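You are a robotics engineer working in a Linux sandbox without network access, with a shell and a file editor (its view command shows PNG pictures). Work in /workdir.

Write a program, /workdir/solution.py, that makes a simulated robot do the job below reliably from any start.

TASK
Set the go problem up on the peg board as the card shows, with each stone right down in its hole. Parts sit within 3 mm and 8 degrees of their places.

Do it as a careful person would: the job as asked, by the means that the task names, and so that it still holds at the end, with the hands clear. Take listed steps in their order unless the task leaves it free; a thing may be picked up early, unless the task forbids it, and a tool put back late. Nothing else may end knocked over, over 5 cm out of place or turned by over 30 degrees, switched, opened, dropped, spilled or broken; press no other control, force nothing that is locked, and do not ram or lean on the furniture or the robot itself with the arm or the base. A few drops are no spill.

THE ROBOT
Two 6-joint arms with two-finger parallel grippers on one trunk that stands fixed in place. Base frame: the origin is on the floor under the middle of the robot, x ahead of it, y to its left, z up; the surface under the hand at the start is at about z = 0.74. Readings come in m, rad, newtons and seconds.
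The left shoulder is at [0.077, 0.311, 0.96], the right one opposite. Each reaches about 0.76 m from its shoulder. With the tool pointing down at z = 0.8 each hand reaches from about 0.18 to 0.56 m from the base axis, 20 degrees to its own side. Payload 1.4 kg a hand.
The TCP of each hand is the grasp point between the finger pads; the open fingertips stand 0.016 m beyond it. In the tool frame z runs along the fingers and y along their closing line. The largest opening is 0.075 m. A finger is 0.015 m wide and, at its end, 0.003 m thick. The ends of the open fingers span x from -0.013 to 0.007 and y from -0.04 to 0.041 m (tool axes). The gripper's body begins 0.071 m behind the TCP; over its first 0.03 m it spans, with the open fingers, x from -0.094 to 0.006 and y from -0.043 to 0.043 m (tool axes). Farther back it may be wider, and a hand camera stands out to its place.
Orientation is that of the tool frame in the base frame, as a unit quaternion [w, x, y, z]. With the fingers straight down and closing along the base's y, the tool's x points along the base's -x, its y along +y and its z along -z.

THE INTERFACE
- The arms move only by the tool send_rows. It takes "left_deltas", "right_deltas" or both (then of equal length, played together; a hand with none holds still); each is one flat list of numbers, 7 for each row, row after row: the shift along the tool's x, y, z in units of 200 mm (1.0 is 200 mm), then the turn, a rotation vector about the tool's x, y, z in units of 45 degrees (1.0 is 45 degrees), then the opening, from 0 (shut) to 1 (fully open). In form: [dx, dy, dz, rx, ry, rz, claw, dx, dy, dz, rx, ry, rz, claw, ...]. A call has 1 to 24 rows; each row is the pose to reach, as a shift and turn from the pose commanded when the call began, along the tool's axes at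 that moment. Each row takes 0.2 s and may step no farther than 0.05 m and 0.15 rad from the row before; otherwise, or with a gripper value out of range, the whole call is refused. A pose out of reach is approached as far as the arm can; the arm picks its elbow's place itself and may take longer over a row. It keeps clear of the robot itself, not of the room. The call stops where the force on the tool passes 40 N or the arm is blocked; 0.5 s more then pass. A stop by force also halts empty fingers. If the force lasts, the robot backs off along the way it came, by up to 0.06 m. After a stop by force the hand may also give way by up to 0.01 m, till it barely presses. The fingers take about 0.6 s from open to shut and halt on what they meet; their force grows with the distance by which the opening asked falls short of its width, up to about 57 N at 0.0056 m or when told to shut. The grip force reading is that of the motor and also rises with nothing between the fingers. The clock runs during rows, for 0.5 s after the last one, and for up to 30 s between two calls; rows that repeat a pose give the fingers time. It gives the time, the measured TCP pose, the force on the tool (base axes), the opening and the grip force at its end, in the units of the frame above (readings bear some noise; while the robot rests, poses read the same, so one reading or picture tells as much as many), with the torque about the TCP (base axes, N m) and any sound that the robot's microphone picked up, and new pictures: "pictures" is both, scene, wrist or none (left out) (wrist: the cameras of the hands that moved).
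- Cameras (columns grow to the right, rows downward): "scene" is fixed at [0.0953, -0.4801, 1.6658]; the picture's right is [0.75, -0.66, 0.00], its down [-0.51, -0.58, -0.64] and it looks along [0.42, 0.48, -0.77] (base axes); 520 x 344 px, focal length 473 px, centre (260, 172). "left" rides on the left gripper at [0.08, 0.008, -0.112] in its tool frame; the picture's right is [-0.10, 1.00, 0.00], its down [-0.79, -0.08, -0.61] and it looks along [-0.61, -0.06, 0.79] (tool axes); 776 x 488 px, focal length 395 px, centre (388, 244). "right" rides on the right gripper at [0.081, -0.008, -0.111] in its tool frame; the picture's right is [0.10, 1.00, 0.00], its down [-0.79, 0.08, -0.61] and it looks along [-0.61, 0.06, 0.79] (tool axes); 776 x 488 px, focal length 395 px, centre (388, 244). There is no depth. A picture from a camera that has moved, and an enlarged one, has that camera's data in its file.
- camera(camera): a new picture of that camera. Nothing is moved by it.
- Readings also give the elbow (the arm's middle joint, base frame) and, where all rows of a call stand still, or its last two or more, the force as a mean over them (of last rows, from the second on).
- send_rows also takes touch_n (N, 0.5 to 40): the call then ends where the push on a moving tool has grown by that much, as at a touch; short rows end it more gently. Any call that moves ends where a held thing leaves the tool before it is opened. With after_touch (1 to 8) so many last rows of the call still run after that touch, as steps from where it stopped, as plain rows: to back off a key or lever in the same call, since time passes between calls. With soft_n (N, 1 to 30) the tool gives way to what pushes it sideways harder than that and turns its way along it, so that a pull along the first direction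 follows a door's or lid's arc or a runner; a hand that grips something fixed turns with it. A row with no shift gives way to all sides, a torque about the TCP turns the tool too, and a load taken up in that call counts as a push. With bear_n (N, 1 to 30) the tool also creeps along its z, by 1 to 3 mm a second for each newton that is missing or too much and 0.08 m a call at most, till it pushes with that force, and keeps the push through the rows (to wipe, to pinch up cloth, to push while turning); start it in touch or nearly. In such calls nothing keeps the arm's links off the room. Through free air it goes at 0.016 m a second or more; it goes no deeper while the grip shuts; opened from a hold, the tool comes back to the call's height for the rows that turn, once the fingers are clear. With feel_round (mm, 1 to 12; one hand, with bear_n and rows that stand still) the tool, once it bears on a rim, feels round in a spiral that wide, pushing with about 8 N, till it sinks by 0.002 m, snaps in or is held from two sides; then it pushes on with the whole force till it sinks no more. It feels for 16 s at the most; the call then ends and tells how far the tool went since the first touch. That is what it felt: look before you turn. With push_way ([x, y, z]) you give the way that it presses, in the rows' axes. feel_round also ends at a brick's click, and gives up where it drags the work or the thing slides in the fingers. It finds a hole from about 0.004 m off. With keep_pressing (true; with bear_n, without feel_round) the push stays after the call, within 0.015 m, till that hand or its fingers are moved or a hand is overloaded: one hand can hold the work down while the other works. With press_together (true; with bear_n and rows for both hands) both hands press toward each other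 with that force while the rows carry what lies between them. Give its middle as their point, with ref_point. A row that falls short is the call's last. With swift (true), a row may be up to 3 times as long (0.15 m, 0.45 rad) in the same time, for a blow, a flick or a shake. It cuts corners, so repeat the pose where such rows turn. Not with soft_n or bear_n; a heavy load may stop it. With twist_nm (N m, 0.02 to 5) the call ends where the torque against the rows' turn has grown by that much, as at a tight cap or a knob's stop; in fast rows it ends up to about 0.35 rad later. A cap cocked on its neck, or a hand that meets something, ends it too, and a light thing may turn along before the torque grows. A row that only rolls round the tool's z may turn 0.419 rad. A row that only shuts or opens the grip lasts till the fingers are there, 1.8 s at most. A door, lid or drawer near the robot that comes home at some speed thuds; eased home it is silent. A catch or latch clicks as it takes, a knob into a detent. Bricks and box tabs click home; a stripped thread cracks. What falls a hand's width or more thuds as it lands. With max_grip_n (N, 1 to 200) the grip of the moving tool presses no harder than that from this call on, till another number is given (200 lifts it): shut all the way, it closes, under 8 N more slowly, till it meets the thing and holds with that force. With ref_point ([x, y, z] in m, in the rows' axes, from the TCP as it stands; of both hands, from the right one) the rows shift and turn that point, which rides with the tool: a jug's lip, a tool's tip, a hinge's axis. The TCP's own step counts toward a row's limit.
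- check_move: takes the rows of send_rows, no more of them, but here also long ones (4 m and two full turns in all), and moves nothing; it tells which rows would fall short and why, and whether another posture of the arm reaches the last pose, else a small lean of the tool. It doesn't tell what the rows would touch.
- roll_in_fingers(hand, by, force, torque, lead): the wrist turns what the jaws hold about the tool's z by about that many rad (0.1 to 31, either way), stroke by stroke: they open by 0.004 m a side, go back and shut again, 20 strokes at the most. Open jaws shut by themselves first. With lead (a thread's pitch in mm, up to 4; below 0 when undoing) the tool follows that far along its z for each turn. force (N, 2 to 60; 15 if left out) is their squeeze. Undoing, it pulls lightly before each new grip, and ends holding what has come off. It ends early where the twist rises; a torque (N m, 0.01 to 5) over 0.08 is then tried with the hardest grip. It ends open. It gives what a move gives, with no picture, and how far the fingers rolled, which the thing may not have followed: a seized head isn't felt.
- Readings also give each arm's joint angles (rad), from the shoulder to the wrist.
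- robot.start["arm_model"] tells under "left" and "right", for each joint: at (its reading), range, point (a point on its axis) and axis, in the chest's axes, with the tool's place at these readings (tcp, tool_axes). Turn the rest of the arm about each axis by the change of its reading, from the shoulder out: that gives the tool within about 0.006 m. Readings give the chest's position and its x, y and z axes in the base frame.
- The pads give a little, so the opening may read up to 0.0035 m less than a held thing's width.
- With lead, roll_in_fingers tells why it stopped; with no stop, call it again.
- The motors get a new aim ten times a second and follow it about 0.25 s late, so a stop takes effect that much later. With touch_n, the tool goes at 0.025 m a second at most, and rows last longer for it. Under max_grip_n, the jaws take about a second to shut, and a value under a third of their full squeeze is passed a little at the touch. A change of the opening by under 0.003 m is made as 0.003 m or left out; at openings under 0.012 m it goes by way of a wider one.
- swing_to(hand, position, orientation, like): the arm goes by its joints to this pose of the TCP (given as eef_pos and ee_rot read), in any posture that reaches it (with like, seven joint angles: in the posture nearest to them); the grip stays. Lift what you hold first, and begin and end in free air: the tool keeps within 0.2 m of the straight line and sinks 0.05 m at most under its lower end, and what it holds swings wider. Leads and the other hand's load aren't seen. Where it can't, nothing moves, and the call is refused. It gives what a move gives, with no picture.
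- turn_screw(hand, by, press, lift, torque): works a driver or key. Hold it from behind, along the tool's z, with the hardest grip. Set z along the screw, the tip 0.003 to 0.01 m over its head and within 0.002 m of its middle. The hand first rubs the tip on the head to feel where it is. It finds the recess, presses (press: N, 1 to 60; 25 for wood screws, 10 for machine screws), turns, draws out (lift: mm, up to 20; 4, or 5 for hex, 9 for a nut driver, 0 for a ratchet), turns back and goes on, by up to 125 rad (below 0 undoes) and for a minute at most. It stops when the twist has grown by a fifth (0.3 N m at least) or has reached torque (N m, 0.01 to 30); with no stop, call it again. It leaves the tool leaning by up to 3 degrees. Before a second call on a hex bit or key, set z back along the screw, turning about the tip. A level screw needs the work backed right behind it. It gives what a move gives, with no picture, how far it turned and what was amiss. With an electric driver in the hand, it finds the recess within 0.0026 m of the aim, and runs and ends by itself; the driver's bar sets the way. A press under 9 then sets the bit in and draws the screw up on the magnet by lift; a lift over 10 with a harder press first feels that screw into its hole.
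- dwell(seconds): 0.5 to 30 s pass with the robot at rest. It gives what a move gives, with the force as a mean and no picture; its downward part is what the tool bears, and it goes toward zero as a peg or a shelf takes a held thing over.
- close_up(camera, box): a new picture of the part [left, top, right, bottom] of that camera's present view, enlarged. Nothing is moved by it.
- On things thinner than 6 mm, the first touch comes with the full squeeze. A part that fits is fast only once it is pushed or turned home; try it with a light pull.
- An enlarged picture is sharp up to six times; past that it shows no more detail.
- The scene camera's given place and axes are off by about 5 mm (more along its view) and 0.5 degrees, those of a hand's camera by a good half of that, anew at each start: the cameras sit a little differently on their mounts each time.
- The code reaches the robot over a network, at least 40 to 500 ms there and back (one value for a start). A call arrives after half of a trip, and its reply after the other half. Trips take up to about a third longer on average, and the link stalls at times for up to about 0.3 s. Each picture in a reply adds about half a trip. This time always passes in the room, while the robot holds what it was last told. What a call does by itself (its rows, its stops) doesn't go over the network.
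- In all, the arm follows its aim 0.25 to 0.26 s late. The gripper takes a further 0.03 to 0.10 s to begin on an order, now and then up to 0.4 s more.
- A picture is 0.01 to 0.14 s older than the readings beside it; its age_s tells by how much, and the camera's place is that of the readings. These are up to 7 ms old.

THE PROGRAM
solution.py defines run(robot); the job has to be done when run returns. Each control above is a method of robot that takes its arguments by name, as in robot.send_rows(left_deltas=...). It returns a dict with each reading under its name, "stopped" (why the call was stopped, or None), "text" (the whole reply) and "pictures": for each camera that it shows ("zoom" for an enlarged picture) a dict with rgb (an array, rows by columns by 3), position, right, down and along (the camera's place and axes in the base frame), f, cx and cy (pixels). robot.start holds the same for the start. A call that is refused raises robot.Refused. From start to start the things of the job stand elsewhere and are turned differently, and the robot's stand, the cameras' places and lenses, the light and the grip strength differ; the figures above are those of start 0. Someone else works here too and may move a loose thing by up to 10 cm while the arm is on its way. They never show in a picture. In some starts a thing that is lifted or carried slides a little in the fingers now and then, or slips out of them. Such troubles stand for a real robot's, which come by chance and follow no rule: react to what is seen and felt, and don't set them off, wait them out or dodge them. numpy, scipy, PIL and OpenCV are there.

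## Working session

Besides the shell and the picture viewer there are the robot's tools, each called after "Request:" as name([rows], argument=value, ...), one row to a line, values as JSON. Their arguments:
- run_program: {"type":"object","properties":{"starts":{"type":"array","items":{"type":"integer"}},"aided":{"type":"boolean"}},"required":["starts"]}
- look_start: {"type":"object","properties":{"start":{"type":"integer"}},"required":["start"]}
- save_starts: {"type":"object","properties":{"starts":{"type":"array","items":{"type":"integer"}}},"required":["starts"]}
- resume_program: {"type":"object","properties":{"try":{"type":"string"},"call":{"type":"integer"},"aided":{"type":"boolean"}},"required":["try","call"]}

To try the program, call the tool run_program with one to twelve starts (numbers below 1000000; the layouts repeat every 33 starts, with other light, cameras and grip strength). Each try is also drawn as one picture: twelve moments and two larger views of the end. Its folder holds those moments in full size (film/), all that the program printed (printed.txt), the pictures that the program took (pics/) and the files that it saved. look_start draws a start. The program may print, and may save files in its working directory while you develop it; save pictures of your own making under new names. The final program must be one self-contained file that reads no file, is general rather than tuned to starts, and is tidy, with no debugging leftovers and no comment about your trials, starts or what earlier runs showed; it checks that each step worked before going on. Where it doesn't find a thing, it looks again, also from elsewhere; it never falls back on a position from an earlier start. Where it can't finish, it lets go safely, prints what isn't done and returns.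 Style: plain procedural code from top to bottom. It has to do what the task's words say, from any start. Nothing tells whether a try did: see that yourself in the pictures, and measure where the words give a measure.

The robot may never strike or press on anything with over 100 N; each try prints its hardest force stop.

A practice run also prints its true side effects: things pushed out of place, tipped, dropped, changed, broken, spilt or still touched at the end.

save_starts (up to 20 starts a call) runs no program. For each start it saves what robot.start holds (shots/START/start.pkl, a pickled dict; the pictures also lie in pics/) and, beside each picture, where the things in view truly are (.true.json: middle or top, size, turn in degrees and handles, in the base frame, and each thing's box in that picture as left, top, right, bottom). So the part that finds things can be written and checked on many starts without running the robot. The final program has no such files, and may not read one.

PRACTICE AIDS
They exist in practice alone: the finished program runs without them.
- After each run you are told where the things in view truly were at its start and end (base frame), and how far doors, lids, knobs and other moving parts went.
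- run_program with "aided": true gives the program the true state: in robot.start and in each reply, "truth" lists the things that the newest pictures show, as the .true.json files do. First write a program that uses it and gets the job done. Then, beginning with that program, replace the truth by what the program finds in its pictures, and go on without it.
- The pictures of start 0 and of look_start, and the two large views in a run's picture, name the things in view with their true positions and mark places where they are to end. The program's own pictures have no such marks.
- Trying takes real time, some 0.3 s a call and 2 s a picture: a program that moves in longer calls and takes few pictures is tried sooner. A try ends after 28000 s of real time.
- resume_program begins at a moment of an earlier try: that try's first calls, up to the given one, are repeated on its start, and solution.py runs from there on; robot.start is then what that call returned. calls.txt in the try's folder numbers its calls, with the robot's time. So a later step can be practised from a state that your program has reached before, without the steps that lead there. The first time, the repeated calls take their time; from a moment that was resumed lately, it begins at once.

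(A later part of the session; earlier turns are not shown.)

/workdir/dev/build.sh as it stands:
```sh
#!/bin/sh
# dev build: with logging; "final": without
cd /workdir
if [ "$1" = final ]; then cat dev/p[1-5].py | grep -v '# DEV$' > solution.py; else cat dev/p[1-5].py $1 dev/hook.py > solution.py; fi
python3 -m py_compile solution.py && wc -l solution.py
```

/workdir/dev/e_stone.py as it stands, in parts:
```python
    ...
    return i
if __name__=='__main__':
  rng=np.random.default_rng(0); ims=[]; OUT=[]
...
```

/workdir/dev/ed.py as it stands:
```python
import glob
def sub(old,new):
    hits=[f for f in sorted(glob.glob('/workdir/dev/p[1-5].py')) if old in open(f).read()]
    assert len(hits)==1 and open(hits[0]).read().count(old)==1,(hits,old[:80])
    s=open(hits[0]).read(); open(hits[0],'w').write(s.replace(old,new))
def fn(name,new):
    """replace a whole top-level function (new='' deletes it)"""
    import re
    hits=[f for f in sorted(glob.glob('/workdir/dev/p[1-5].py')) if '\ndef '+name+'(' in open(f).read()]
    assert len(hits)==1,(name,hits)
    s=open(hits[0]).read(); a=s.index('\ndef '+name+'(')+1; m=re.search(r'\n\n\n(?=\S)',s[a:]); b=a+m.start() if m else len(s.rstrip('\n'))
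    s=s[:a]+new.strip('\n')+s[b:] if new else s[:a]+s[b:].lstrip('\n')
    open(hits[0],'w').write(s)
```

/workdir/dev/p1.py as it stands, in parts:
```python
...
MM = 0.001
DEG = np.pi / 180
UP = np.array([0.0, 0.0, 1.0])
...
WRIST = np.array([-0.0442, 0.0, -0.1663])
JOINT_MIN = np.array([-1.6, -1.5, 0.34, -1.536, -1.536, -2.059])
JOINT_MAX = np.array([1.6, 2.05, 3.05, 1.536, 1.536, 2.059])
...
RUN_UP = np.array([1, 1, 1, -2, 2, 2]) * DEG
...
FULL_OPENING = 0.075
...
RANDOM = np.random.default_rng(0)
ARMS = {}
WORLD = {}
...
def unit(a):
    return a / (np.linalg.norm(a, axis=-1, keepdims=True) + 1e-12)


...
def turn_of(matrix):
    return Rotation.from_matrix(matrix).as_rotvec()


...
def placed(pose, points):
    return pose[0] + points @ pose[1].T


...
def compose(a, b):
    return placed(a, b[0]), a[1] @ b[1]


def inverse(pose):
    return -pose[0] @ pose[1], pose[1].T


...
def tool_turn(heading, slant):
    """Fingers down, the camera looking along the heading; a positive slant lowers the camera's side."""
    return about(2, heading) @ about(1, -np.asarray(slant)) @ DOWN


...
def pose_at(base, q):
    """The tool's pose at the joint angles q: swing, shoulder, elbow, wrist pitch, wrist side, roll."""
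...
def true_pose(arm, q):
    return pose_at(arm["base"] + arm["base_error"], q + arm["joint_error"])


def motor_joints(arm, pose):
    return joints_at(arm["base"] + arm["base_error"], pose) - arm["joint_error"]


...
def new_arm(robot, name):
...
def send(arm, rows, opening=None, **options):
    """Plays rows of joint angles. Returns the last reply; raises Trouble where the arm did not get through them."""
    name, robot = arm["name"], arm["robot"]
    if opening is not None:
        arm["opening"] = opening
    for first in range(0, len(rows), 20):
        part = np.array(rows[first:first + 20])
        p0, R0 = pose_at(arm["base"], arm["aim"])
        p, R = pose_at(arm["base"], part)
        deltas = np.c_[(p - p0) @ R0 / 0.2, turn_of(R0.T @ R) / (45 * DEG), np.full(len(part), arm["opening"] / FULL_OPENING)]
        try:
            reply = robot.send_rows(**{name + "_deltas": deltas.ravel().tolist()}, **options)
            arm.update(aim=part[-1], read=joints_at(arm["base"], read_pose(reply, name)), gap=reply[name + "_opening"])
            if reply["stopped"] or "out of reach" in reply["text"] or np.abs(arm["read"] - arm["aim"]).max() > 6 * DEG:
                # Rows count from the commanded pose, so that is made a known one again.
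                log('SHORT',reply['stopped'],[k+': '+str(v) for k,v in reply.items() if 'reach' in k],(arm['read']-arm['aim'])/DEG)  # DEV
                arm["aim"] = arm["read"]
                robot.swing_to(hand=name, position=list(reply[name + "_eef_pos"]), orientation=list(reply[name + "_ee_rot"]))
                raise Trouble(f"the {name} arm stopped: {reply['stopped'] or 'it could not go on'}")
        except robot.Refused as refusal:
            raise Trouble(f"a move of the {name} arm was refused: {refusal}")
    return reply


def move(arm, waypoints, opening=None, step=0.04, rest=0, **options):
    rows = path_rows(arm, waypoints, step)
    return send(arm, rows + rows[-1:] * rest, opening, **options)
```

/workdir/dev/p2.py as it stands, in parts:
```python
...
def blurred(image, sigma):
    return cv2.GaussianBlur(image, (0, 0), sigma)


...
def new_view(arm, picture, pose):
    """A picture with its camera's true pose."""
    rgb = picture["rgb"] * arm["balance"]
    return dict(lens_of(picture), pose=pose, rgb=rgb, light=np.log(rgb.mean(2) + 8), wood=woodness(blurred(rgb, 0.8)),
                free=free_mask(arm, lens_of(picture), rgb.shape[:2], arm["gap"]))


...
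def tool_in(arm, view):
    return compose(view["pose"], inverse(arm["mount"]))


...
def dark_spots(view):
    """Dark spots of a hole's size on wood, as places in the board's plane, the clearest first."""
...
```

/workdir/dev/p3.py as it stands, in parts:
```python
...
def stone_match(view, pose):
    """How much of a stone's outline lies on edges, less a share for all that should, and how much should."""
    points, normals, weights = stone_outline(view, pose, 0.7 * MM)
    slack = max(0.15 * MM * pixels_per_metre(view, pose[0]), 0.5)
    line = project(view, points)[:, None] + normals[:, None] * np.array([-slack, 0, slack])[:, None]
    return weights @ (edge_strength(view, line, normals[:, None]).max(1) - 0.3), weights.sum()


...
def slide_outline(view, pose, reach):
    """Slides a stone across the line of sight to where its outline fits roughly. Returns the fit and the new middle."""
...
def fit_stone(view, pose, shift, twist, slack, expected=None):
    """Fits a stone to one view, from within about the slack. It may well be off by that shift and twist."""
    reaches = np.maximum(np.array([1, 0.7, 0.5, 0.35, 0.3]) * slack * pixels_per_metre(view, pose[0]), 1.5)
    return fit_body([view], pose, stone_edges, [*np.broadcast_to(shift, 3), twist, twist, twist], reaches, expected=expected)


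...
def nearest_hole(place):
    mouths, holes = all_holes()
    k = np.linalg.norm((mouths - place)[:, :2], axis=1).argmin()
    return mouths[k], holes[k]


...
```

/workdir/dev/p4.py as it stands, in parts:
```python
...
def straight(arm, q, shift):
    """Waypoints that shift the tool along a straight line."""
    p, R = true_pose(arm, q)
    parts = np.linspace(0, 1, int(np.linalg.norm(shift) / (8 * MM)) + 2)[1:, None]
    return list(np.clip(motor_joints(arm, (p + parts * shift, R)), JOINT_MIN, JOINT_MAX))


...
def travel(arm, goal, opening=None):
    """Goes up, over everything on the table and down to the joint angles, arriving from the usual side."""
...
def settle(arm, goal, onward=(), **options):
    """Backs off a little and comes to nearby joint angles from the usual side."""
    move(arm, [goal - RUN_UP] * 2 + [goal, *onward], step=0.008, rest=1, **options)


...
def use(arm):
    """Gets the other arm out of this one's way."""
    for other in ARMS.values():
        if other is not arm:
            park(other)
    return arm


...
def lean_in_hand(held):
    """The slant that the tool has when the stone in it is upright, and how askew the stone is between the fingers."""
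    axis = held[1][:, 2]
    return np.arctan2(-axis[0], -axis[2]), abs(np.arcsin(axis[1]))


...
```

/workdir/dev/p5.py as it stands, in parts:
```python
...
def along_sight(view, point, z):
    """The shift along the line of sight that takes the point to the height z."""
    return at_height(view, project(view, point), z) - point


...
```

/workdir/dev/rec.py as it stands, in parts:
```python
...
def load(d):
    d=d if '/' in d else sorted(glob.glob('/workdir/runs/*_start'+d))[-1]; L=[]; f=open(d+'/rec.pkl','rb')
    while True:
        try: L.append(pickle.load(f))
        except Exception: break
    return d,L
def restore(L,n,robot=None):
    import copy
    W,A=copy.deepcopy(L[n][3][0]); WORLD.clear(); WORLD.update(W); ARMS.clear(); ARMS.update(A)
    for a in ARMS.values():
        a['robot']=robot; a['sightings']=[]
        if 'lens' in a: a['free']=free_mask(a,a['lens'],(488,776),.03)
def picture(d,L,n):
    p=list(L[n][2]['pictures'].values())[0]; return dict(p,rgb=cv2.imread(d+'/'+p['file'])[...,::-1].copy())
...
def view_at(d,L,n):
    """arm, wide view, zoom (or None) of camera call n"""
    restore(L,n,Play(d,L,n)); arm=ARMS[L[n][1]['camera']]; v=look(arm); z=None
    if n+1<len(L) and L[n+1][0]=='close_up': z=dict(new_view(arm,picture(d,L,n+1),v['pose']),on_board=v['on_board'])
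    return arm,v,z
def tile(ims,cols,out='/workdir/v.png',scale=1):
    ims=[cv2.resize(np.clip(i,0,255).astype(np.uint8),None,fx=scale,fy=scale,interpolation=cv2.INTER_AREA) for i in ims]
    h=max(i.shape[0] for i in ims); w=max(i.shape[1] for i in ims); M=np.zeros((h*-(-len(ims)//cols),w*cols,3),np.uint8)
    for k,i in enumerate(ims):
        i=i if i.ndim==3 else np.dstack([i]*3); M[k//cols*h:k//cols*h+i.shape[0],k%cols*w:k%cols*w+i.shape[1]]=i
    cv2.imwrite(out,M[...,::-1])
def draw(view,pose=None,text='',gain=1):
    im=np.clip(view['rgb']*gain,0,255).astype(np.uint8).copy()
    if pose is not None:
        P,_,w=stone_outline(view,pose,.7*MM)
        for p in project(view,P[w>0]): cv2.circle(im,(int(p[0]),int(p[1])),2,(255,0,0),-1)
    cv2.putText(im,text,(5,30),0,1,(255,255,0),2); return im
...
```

View /workdir/v.png

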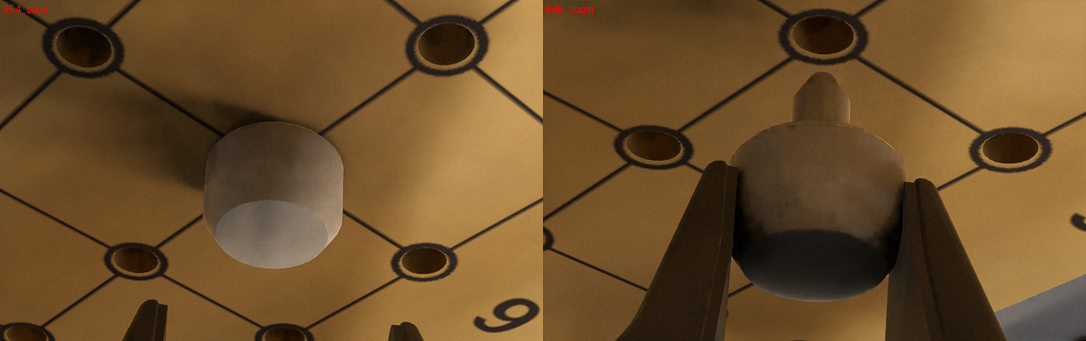

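```bash
cd /workdir; cat > /tmp/e.py <<'EOF'
import sys; sys.path.insert(0,'/workdir/dev')
from ed import *
sub("np.full(len(part), arm[\"opening\"] / FULL_OPENING)]","np.full(len(part), min(arm[\"opening\"] / FULL_OPENING, 1))]")
sub("JOINT_MIN = np.array([-1.6, -1.5, 0.34,","JOINT_MIN = np.array([-1.6, -1.5, 0.52,")
EOF
python3 /tmp/e.py
cat > dev/t_rep.py <<'EOF'

def run(robot):
    WORLD.update(board=None,calibrated=False,card=None,racks=[],stones=[])
    ARMS.update({name:new_arm(robot,name) for name in("left","right")})
    res=[]
    for arm in ARMS.values():
        for place,h,s in (((.42,.03,.83),-30,22),((.5,.0,.83),-40,30),((.4,.1,.83),10,15)):
            T=np.array(place)*[1,arm['side'],1],tool_turn(h*DEG*arm['side'],s*DEG); g0=motor_joints(arm,T); travel(use(arm),g0,.02)
            way=motor_joints(arm,(T[0]-.01*UP,T[1]))-g0; sg=np.where(np.abs(way)>.02*DEG,np.sign(way),1)*np.abs(RUN_UP)
            for var in range(6):
                for k in range(6):
                    g=motor_joints(arm,(T[0]+RANDOM.normal(0,1*MM,3),T[1]))
                    lin=lambda a,b,n:list(np.linspace(a,b,n+1)[1:])
                    if var==0: settle(arm,g)
                    if var==1: send(arm,[g-sg]*3+lin(g-sg,g,3)+[g])
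                    if var==2: send(arm,[g-sg]*3+lin(g-sg,g,12)+[g])
                    if var==3: send(arm,[g-sg]*3+[g-sg*f for f in(.7,.5,.35,.25,.18,.12,.08,.05,.02,0,0)])
                    if var==4: send(arm,[g-sg*.6]*3+lin(g-sg*.6,g,6)+[g]*6)
                    if var==5: send(arm,[g-way*1.2-sg]*3+lin(g-way*1.2-sg,g-way*1.2,3)+lin(g-way*1.2,g,6)+[g])
                    a=arm['read'].copy(); move(arm,straight(arm,g,-7*MM*UP),step=.002,rest=1)
                    res.append((arm['name'],place,var,g,a,arm['aim'],arm['read'],arm['base'],way))
    pickle.dump(res,open('res.pkl','wb'))
EOF
dev/build.sh dev/t_rep.py
```

```text
1620 solution.py
```

Request:
run_program(starts=[77])

```text
start 77: the program ran to its end; ended at 1137 s after 442 calls; force stops 0; side effects: none; picture: runs/014_start77/film.png
truly, at the start (base frame, m): go board middle [0.502, -0.014, 0.75], turned -91.0 degrees; black go stone middle [0.408, 0.226, 0.752], turned -117.0 degrees; black go stone middle [0.465, 0.201, 0.762], turned 93.0 degrees; black go stone middle [0.496, 0.3, 0.752], turned -15.0 degrees; black go stone middle [0.509, 0.204, 0.762], turned 93.0 degrees; black go stone middle [0.55, 0.25, 0.762], turned 93.0 degrees; black go stone middle [0.553, 0.206, 0.762], turned 93.0 degrees; white go stone middle [0.456, -0.238, 0.762], turned 90.0 degrees; white go stone middle [0.439, -0.314, 0.752], turned 139.0 degrees; white go stone middle [0.5, -0.238, 0.762], turned 90.0 degrees; white go stone middle [0.5, -0.282, 0.762], turned 90.0 degrees; white go stone middle [0.545, -0.197, 0.749], turned 21.0 degrees; white go stone middle [0.544, -0.282, 0.762], turned 90.0 degrees; white go stone middle [0.588, -0.238, 0.762], turned 90.0 degrees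; white stone rack middle [0.522, -0.26, 0.75], turned -90.0 degrees; black stone rack middle [0.53, 0.227, 0.75], turned -87.0 degrees
truly, at the end (base frame, m): go board middle [0.502, -0.014, 0.75], turned -91.0 degrees; black go stone middle [0.408, 0.226, 0.752], turned -117.0 degrees; black go stone middle [0.465, 0.201, 0.762], turned 93.0 degrees; black go stone middle [0.496, 0.3, 0.752], turned -15.0 degrees; black go stone middle [0.509, 0.204, 0.762], turned 93.0 degrees; black go stone middle [0.55, 0.25, 0.762], turned 93.0 degrees; black go stone middle [0.553, 0.206, 0.762], turned 93.0 degrees; white go stone middle [0.456, -0.238, 0.762], turned 90.0 degrees; white go stone middle [0.439, -0.314, 0.752], turned 139.0 degrees; white go stone middle [0.5, -0.238, 0.762], turned 90.0 degrees; white go stone middle [0.5, -0.282, 0.762], turned 90.0 degrees; white go stone middle [0.544, -0.282, 0.762], turned 90.0 degrees; white go stone middle [0.588, -0.238, 0.762], turned 90.0 degrees; white stone rack middle [0.522, -0.26, 0.75], turned -90.0 degrees; black stone rack middle [0.53, 0.227, 0.75], turned -87.0 degrees; go problem card middle [0.814, -0.057, 0.873], turned -90.0 degrees
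```

```bash
cd /workdir; cat > /tmp/a.py <<'EOF'
exec(open('/workdir/dev/rec.py').read())
R=pickle.load(open(sorted(glob.glob('runs/*_start77'))[-1]+'/res.pkl','rb'))
G={}
for n,pl,var,g,a,g2,b,base,way in R:
    P=lambda q:pose_at(base,q)[0]+pose_at(base,q)[1]@[0,0,.025]
    G.setdefault(var,{}).setdefault((n,pl),[]).append(np.r_[P(a)-P(g),P(b)-P(a)-P(g2)+P(g)]/MM)
    if var==0 and len(G[0][n,pl])==1: print(n,pl,way/DEG)
for var,D in G.items():
    X=np.array(list(D.values())); print(var,'scatter',np.sqrt(X.var(1,ddof=1).mean(0))[:3],'drift rms',np.sqrt((X[...,3:]**2).mean((0,1))),'max',np.hypot(X[...,3],X[...,4]).max().round(2))
EOF
python3 /tmp/a.py
```

```text
left (0.42, 0.03, 0.83) [ 0.     0.96   0.911 -1.871  0.     0.   ]
left (0.5, 0.0, 0.83) [ 0.     0.82   0.924 -1.743  0.     0.   ]
left (0.4, 0.1, 0.83) [ 0.     1.007  0.943 -1.951  0.     0.   ]
right (0.42, 0.03, 0.83) [ 0.     0.96   0.911 -1.871  0.     0.   ]
right (0.5, 0.0, 0.83) [ 0.     0.82   0.924 -1.743  0.     0.   ]
right (0.4, 0.1, 0.83) [ 0.     1.007  0.943 -1.951  0.     0.   ]
0 scatter [0.556 0.704 0.735] drift rms [0.802 0.804 1.067] max 2.08
1 scatter [0.622 0.638 0.914] drift rms [0.837 0.652 1.25 ] max 2.21
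2 scatter [0.617 0.56  0.882] drift rms [0.773 0.768 1.212] max 1.94
3 scatter [0.538 0.497 0.749] drift rms [0.722 0.682 1.117] max 1.92
4 scatter [0.544 0.594 0.765] drift rms [0.821 0.724 1.387] max 1.85
5 scatter [0.591 0.569 0.465] drift rms [0.626 0.619 0.666] max 2.01
```

```bash
cd /workdir
cat > dev/e_depth0.py <<'EOF'
exec(open('/workdir/dev/rec.py').read())
def log(*a): pass
S=[]
for s in ('71','73','77','84','86'):
    d,L=load('/workdir/runs/013_start'+s)
    cams=[n for n in range(1,len(L)) if L[n][0]=='camera']
    for i,n in enumerate(cams[:-3]):
        if 'hover_over' in L[n][3][1] and 'sink' in L[cams[i+1]][3][1] and 'sink' in L[cams[i+2]][3][1]:
            arm,v1,_=view_at(d,L,cams[i+1]); held=dict(arm['held'])
            if v1['on_board'] is None: continue
            tool=tool_in(arm,v1); now=compose(tool,held['pose']); mouth=nearest_hole(now[0])[0]
            peg=placed(now,-9*MM*UP); ray=unit(now[0]-v1['pose'][0]); h=unit(ray[:2]); e=(mouth-peg)[:2]
            dep=e@h/np.linalg.norm(ray[:2])
            true=compose(inverse(tool),(now[0]+dep*ray,now[1]))
            S.append((d,n,arm['name'],held['colour'],true,dep+held['depth']))
            print(s,n,arm['name'][0],held['colour'][0],'lean %.0f depth %.1f side %.1f'%(lean_in_hand(held['pose'])[0]/DEG,(dep+held['depth'])/MM,(h[0]*e[1]-h[1]*e[0])/MM),end=' | ' if len(S)%3 else '\n')
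pickle.dump(S,open('/workdir/dev/inhand.pkl','wb'))
EOF
python3 dev/e_depth0.py
```

```text
71 159 l b lean 38 depth -1.1 side 0.0 | 71 198 r w lean 32 depth -1.7 side -0.4 | 71 232 l b lean 24 depth -0.9 side -0.7
71 306 l b lean 23 depth -0.0 side -0.4 | 71 335 r b lean 23 depth -1.2 side -0.6 | 71 364 l b lean 22 depth -2.4 side 0.4
71 392 r w lean 25 depth -1.1 side -0.4 | 71 425 l b lean 22 depth -0.8 side -0.2 | 71 475 r w lean 22 depth -0.7 side -0.0
71 561 l b lean 23 depth -1.7 side -0.1 | 71 603 r b lean 21 depth -2.3 side 0.0 | 71 632 r w lean 23 depth -0.4 side -0.1
71 666 r w lean 23 depth -0.5 side 0.1 | 71 713 r w lean 22 depth -0.6 side -0.0 | 71 739 r w lean 22 depth -0.4 side -0.6
73 189 l b lean 13 depth -2.3 side -0.1 | 73 314 r w lean 37 depth -1.0 side -0.3 | 73 360 l b lean 24 depth -2.1 side -0.4
73 406 l b lean 23 depth -1.2 side -0.5 | 73 442 l b lean 23 depth -1.2 side -0.1 | 73 523 r w lean 23 depth 0.1 side -0.1
73 559 l b lean 24 depth -1.4 side -0.5 | 73 605 r w lean 23 depth -0.2 side -0.4 | 73 715 r w lean 23 depth -0.9 side 0.5
73 823 l w lean 22 depth -0.5 side -0.6 | 73 871 r w lean 23 depth -0.9 side -0.1 | 77 372 l b lean 22 depth -1.3 side -0.1
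77 466 l b lean 33 depth -1.1 side 0.0 | 77 589 r w lean 27 depth -1.0 side -0.6 | 77 888 l w lean 24 depth -1.2 side -0.5
77 936 r w lean 23 depth -1.4 side 0.1 | 77 1003 r w lean 20 depth -0.7 side -0.6 | 77 1077 r w lean 22 depth -1.7 side 0.1
77 1147 r w lean 17 depth -1.3 side -0.7 | 77 1182 l b lean 25 depth -0.9 side -0.6 | 77 1220 l b lean 29 depth -1.3 side -0.3
77 1288 l b lean 23 depth -1.7 side 0.0 | 77 1367 r b lean 24 depth -1.6 side -0.4 | 77 1415 r w lean 23 depth -0.5 side -0.4
77 1457 r w lean 23 depth -0.8 side -0.0 | 77 1484 l b lean 24 depth -1.3 side -0.4 | 84 759 l b lean 22 depth -0.9 side -0.5
84 822 l b lean 20 depth -0.3 side -0.1 | 84 860 r b lean 23 depth -0.3 side -0.1 | 84 900 l b lean 22 depth -1.1 side -0.8
84 1062 r b lean 22 depth -0.7 side -0.3 | 84 1099 r b lean 23 depth -1.9 side -0.2 | 84 1125 r w lean 28 depth -1.2 side -0.2
84 1163 r w lean 24 depth -0.1 side -0.2 | 84 1197 r w lean 23 depth -1.4 side 0.6 | 84 1267 r w lean 23 depth -0.2 side -0.5
84 1337 l w lean 22 depth -1.4 side -0.5 | 84 1365 r w lean 23 depth -0.3 side -0.3 | 84 1394 r w lean 23 depth -0.5 side 0.0
84 1461 r w lean 23 depth -1.1 side -0.4 | 84 1511 l b lean 40 depth -0.6 side 0.0 | 86 151 l b lean 23 depth -0.1 side -0.2
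86 182 l b lean 22 depth -0.6 side -0.6 | 86 217 l b lean 23 depth -0.9 side -0.3 | 86 247 l b lean 22 depth -1.6 side 0.3
86 275 r w lean 22 depth -0.3 side 0.1 | 86 322 l b lean 23 depth -1.6 side -0.3 | 86 373 r w lean 25 depth -0.5 side -0.4
86 407 r w lean 24 depth -0.5 side -0.7 | 86 439 r w lean 23 depth -0.4 side -0.3 | 86 471 r w lean 23 depth -0.8 side -0.2
86 523 r w lean 22 depth -1.0 side 0.1 | 86 571 r w lean 23 depth -0.5 side -0.7 | 
```

```bash
cd /workdir; cat > dev/mk_seated.py <<'EOF'
exec(open('/workdir/dev/rec.py').read())
def log(*a): pass
S=[]
for s in ('71','73','77','84','86'):
    d,L=load('/workdir/runs/013_start'+s)
    for n in range(1,len(L)):
        st=L[n][3][1] if L[n][3] else []
        if L[n][0]=='camera' and 'refind' in st:
            restore(L,n); arm=ARMS[L[n][1]['camera']]; tip=placed(true_pose(arm,arm['aim']),16*MM*UP)
            stone=min(WORLD['stones'],key=lambda s:np.linalg.norm((s['pose'][0]-tip)[:2]))
            arm,v,z=view_at(d,L,n); z['rgb']=z['rgb'].astype(np.float16)
            S.append(dict(run=s,n=n,arm=arm['name'],stone=stone,check='check_seat' in st,view={k:z[k] for k in('f','centre','pose','on_board')},file=d+'/'+picture(d,L,n+1)['file'],balance=arm['balance'],mount=arm['mount'],gap=arm['gap'],world={k:WORLD[k] for k in('board','card','racks')}))
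pickle.dump(S,open('/workdir/dev/refinds.pkl','wb')); print(len(S))
EOF
python3 dev/mk_seated.py
cat > dev/e_bias.py <<'EOF'
exec(open('/workdir/dev/rec.py').read())
S=pickle.load(open('/workdir/dev/refinds.pkl','rb'))
def vw(r):
    WORLD.update(r['world']); rgb=cv2.imread(r['file'])[...,::-1]
    return dict(new_view(dict(balance=r['balance'],mount=r['mount'],gap=r['gap'],fingertips=1),dict(rgb=rgb,f=r['view']['f'],cx=r['view']['centre'][0]+.5,cy=r['view']['centre'][1]+.5),r['view']['pose']),on_board=r['view']['on_board'])
def one(r):
    view=vw(r); stone=r['stone']; pose=slide_outline(view,stone['pose'],9*MM)[1],stone['pose'][1]
    for reach in(1.5*MM,.5*MM): pose=fit_stone(view,pose,4*MM,.01*DEG if stone['seated'] else 3*DEG,reach)
    fit,size=stone_match(view,pose); sh=along_sight(view,pose[0],stone['pose'][0][2]); ray=pose[0]-view['pose'][0]
    return -sh@unit(ray)/np.linalg.norm(ray)*100,fit/max(size,1),view,pose
def report(tag=''):
    G={}
    for r in S:
        if r['view']['on_board'] is not None and r['stone']['hole']:
            b,m,_,_=one(r); G.setdefault(r['stone']['colour'],{}).setdefault(r['run']+r['arm'][0],[]).append((b,m))
    for c,D in G.items():
        A=np.concatenate(list(D.values())); print(tag,c,len(A),'bias%% %.2f sd %.2f match %.2f min %.2f'%(np.median(A[:,0]),1.48*np.median(np.abs(A[:,0]-np.median(A[:,0]))),A[:,1].mean(),A[:,1].min()),{k:round(float(np.median(np.array(v)[:,0])),1) for k,v in D.items()})
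if __name__=='__main__':
    report('now')
    _es=edge_strength
    for gam in (1.5,2.2):
        def edge_strength(view,pixels,normals):
            if 'slopes' not in view:
                sigma=np.clip(view['f']/1100,.7,1.5); lin=255*(view['rgb']/255)**gam
                both=blurred(lin@np.float32([[1/3,1],[1/3,0],[1/3,-1]]),sigma)
                br=gam*255*((blurred((view['rgb']).mean(2),7*sigma)[...,None]+8)/255)**gam
                view['slopes']=(np.dstack(np.gradient(both,axis=(1,0)))*np.float32(2.5*np.hypot(sigma,.8))/br).astype(np.float32)
            return _es(view,pixels,normals)
        report(str(gam))
EOF
time python3 dev/e_bias.py
```

```text
295
now black 48 bias% 0.98 sd 0.54 match 0.53 min 0.00 {'71l': 1.0, '71r': 1.3, '73l': 0.9, '73r': 4.6, '77l': 1.8, '77r': 0.5, '84l': 0.7, '84r': 0.9, '86l': 0.8}
now white 47 bias% 0.25 sd 0.27 match 0.53 min 0.48 {'71r': 0.4, '73r': 0.2, '73l': 0.3, '77r': 0.1, '77l': 0.6, '84r': 0.1, '84l': 0.2, '86r': 0.4}
1.5 black 48 bias% 0.93 sd 0.46 match 0.55 min 0.00 {'71l': 0.9, '71r': 1.2, '73l': 0.9, '73r': 4.6, '77l': 1.8, '77r': 0.5, '84l': 0.7, '84r': 0.9, '86l': 0.8}
1.5 white 47 bias% 0.24 sd 0.31 match 0.51 min 0.46 {'71r': 0.4, '73r': 0.2, '73l': 0.3, '77r': 0.2, '77l': 0.5, '84r': 0.1, '84l': 0.1, '86r': 0.3}
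2.2 black 48 bias% 0.87 sd 0.47 match 0.56 min 0.00 {'71l': 0.9, '71r': 0.9, '73l': 0.8, '73r': 4.6, '77l': 1.8, '77r': 0.4, '84l': 0.7, '84r': 0.9, '86l': 0.7}
2.2 white 47 bias% 0.20 sd 0.29 match 0.51 min 0.45 {'71r': 0.5, '73r': 0.2, '73l': 0.3, '77r': 0.2, '77l': 0.6, '84r': 0.1, '84l': 0.1, '86r': 0.2}
real	0m34.886s
user	0m35.339s
sys	0m1.832s
```

```bash
cd /workdir; f(){ awk -v a=$2 -v b=$3 '{match($0,/#[0-9]+/); n=substr($0,RSTART+1,RLENGTH-1)+0; if(n>=a&&n<=b)print}' runs/013_start$1/out.txt | cut -c1-125 | sed 's/pics\///; s/_zoom.png//; s/ trim.*//'; }; f 73 640 729 | grep -v "^.*held"; f 73 729 729; echo; f 73 900 1066 | grep -v hover | awk 'NR%3==1||/sink|MISS/'; echo; f 84 427 446; f 84 619 639
```

```text
[997 #643] hover miss [ 1.784 -3.514 13.657] tilt 0.4
[1000 #646] hover miss [-0.398  3.046  0.711] tilt 1.4
[1002 #649] hover miss [ 0.61  -2.071  6.412] tilt 1.4
[1005 #652] hover miss [-0.6    0.499  2.311] tilt 0.3
[1008 #655] hover miss [-1.029  1.029  5.039] tilt 0.1
[1010 #658] hover miss [-0.41  -1.926  3.833] tilt 0.4
[1013 #661] hover miss [ 0.955 -0.316  3.71 ] tilt 0.5
[1016 #664] hover miss [-1.085  1.332  1.125] tilt 0.6
[1019 #667] hover miss [ 0.461 -0.253  7.403] tilt 0.5
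[1022 #670] hover miss [0.358 0.638 4.798] tilt 0.6
[1030 #675] hover miss [ 0.591 -3.979  9.362] tilt 0.8
[1037 #682] hover miss [ 0.424 -2.372 10.046] tilt 0.9
[1054 #697] hover miss [ 0.425  2.667 12.676] tilt 0.4
[1057 #700] hover miss [-0.518 -0.365  3.488] tilt 1.1
[1060 #703] hover miss [-0.767 -1.157  2.844] tilt 0.4
[1067 #710] hover miss [-0.47   0.509 11.358] tilt 0.5
[1070 #713] hover miss [-0.588  0.593  5.53 ] tilt 0.2
[1072 #716] hover miss [-0.004 -0.276  1.892] tilt 0.7
[1075 #718] sink 7.9 seen [ 0.909  0.549 -8.931] read -8.5 B F [-1.0, -1.2, 1.3]
[1077 #720] sink 4.3 seen [-0.242 -0.001 -2.161] read -2.1 B F [0.8, 1.5, 1.1]
[1082 #725] refind white match 0.50 size 102 off [ 0.444 -0.913  1.523] axis 0.0 - 778
[1084 #729] refind white match 0.10 size 107 off [8.494 5.623 2.159] axis 0.0 B 782
[1084 #729] TROUBLE a white stone is not where it was
[1084 #729] stones bB2 wR wR wB6 bB4 bC3 bD3 bE1 wC4 bE2 wC5 wA1 racks 2
[1084 #729] refind white match 0.10 size 107 off [8.494 5.623 2.159] axis 0.0 B 782
[1084 #729] TROUBLE a white stone is not where it was
[1084 #729] stones bB2 wR wR wB6 bB4 bC3 bD3 bE1 wC4 bE2 wC5 wA1 racks 2

[1370 #901] held white match 0.52 size 78 at [-1.216  0.074 16.15 ] lean [23.54   0.133] gap 16.2  958
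[1378 #910] held white match 0.52 size 80 at [-1.205  0.082 16.128] lean [23.691  0.154] gap 16.2  967
[1387 #919] held white match 0.51 size 78 at [-1.213  0.068 16.154] lean [23.512  0.069] gap 16.2  976
[1393 #924] sink 10.7 seen [-0.706  1.11  -5.611] read -7.0 B F [-2.9, -2.1, 10.2]
[1393 #926] held white match 0.57 size 79 at [-0.824  0.001 15.59 ] lean [24.501  0.299] gap 16.2  984
[1393 #926] MISSED hole, depth -0.5
[1402 #933] held white match 0.49 size 77 at [-0.802  0.1   15.422] lean [24.504  0.074] gap 16.2  991
[1411 #942] held white match 0.51 size 80 at [-0.989  0.075 15.711] lean [23.849  0.046] gap 16.2  1000
[1418 #951] held white match 0.49 size 78 at [-1.371  0.117 16.168] lean [24.62   0.278] gap 16.2  1009
[1430 #962] held white match 0.51 size 78 at [-0.815  0.07  15.483] lean [23.618  0.333] gap 16.2  1020
[1443 #974] held white match 0.51 size 78 at [-0.828  0.072 15.509] lean [23.585  0.273] gap 16.2  1032
[1455 #985] held white match 0.50 size 78 at [-0.787  0.054 15.46 ] lean [23.567  0.218] gap 16.2  1043
[1467 #996] held white match 0.49 size 80 at [-1.069  0.041 15.911] lean [23.711  0.116] gap 16.2  1055
[1481 #1008] held white match 0.48 size 78 at [-0.824  0.038 15.524] lean [23.565  0.333] gap 16.2  1067
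[1491 #1018] held white match 0.48 size 76 at [-1.042  0.087 15.822] lean [23.188  0.642] gap 16.2  1077
[1502 #1029] held white match 0.46 size 77 at [-0.872  0.085 15.605] lean [23.596  0.118] gap 16.2  1088
[1512 #1039] held white match 0.51 size 78 at [-0.821  0.02  15.516] lean [23.653  0.042] gap 16.2  1098
[1522 #1049] held white match 0.50 size 80 at [-1.059  0.041 15.921] lean [23.709  0.222] gap 16.2  1108
[1533 #1059] held white match 0.50 size 78 at [-0.814  0.032 15.521] lean [23.599  0.182] gap 16.2  1118
[1541 #1066] TROUBLE no free place to lay a stone down

[781 #427] held black match 0.56 size 79 at [-2.978 -0.131 12.555] lean [-93.843   0.17 ] gap 16.3  475
[781 #427] lay at [0.375 0.26  0.75 ] tilt 58
[794 #432] held black match 0.59 size 77 at [-2.487 -0.061 11.592] lean [-92.476   0.018] gap 16.3  481
[818 #446] inspect [0.375 0.26  0.75 ] -> black [0.376 0.251 0.748] tilt 173 match 0.14 495
[818 #446] TROUBLE a stone that was laid down is not there
[818 #446] stones bR bR bR bR wR wR wR w1 wR wR wR bB2 racks 2
[1158 #619] inspect [0.375 0.2   0.75 ] -> black [0.373 0.198 0.747] tilt 57 match 0.53 675
[1158 #619] stones bR bR bR bR bB2 wR wR wR wR wR w1 wR b57 racks 2
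[1158 #619] PLAN white [ 0.498 -0.37   0.756] tilt 1 -> B6 right cost 0.37 lean [27.5  0. ] gap 26
[1175 #625] refind white match 0.49 size 62 off [-1.273  1.181 -3.686] axis 0.7 - 681
[1181 #629] refind white match 0.46 size 47 off [ 1.814 -4.121 -5.468] axis 0.3 - 685
[1181 #629] grip miss [ 2.123  0.106 -0.116] z -0.9 read-aim [ 1.152 -1.087  4.101]
[1188 #634] refind white match 0.48 size 40 off [ 1.197 -6.244 -6.031] axis 0.3 - 690
[1188 #634] grip miss [ 2.94 -1.29 -1.21] z -0.3 read-aim [ 2.764 -2.448  4.591]
[1196 #639] refind white match 0.00 size 0 off [ 1.019  3.122 -5.609] axis 0.0 - 695
[1196 #639] TROUBLE a white stone is not where it was
```

```bash
cd /workdir; cat > dev/e_pnp.py <<'EOF'
exec(open('/workdir/dev/rec.py').read())
def log(*a): pass
for s in ('71','73','77','84','86'):
    d,L=load('/workdir/runs/013_start'+s); prev=None
    for n in range(1,len(L)):
        if L[n][3] and L[n][3][0][0]['calibrated']:
            b=L[n][3][0][0]['board']
            if prev is not None and np.abs(b[0]-prev[0]).max()>1e-6: print(s,n-1,L[n-1][0],L[n-1][3][1][-4:-1],(b[0]-prev[0])[:2]/MM,'%.1f'%(turn_of(b[1]@prev[1].T)[2]/DEG))
            prev=b
d,L=load('/workdir/runs/013_start73')
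ims=[]
for n in (674,681,932,950,973,1007):
    while L[n][0]!='camera': n-=1
    arm,v,z=view_at(d,L,n); ims.append(draw(v,None,f"{n} {v['on_board'] is not None} {len(dark_spots(v))}"))
tile(ims,3,scale=.58)
EOF
python3 dev/e_pnp.py
```

```text
73 684 camera ['set_in', 'hover_over', 'see_held'] [ -2.79  -87.127] -0.0
73 727 camera ['set_in', 'check_seat', 'view_of'] [ 1.674 88.158] -0.1
77 582 camera ['set_in', 'hover_over', 'see_held'] [4.259 2.698] -0.7
77 1507 camera ['set_problem_up', 'survey', 'view_of'] [-1.59  -5.234] 1.2
77 1530 camera ['survey', 'survey', 'view_of'] [-7.274  0.286] -0.7
77 1544 camera ['survey', 'survey', 'view_of'] [7.62  7.263] 0.7
77 1660 camera ['set_problem_up', 'survey', 'view_of'] [-11.683  -4.103] -0.2
77 1670 camera ['set_problem_up', 'survey', 'view_of'] [ 9.378 -1.671] -0.1
77 2005 camera ['survey', 'inspect', 'view_of'] [8.996 4.795] 0.3
77 2077 camera ['set_problem_up', 'survey', 'view_of'] [-11.195  -6.772] -0.2
77 2107 camera ['set_problem_up', 'survey', 'view_of'] [ 7.239 10.522] 0.3
77 2136 camera ['survey', 'survey', 'view_of'] [-8.898 -6.326] -0.4
77 2181 camera ['survey', 'survey', 'view_of'] [9.356 6.982] 0.5
77 2194 camera ['survey', 'survey', 'view_of'] [-6.241 -9.164] -0.6
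77 2236 camera ['survey', 'survey', 'view_of'] [10.486  4.283] 0.5
77 2251 camera ['survey', 'survey', 'view_of'] [-16.56   -0.927] -0.4
77 2286 camera ['survey', 'survey', 'view_of'] [9.966 5.51 ] 0.4
77 2322 camera ['survey', 'survey', 'view_of'] [ -9.426 -13.352] -0.7
77 2335 camera ['survey', 'survey', 'view_of'] [8.203 3.266] 0.2
77 2408 camera ['survey', 'survey', 'view_of'] [ 2.807 10.23 ] 0.5
77 2431 camera ['survey', 'survey', 'view_of'] [-10.036  -5.91 ] -0.5
77 2465 camera ['survey', 'survey', 'view_of'] [10.019  4.047] 0.5
77 2500 camera ['survey', 'survey', 'view_of'] [-7.365 -9.519] -0.3
77 2533 camera ['survey', 'survey', 'view_of'] [6.734 7.95 ] 0.0
77 2550 camera ['survey', 'survey', 'view_of'] [-11.607  -3.346] -0.2
77 2571 camera ['survey', 'survey', 'view_of'] [9.323 0.496] 0.0
77 2618 camera ['survey', 'survey', 'view_of'] [-10.606  -5.174] 0.0
77 2633 camera ['survey', 'survey', 'view_of'] [11.349  2.556] -0.3
77 2818 camera ['survey', 'inspect', 'view_of'] [4.845 6.677] 0.9
```

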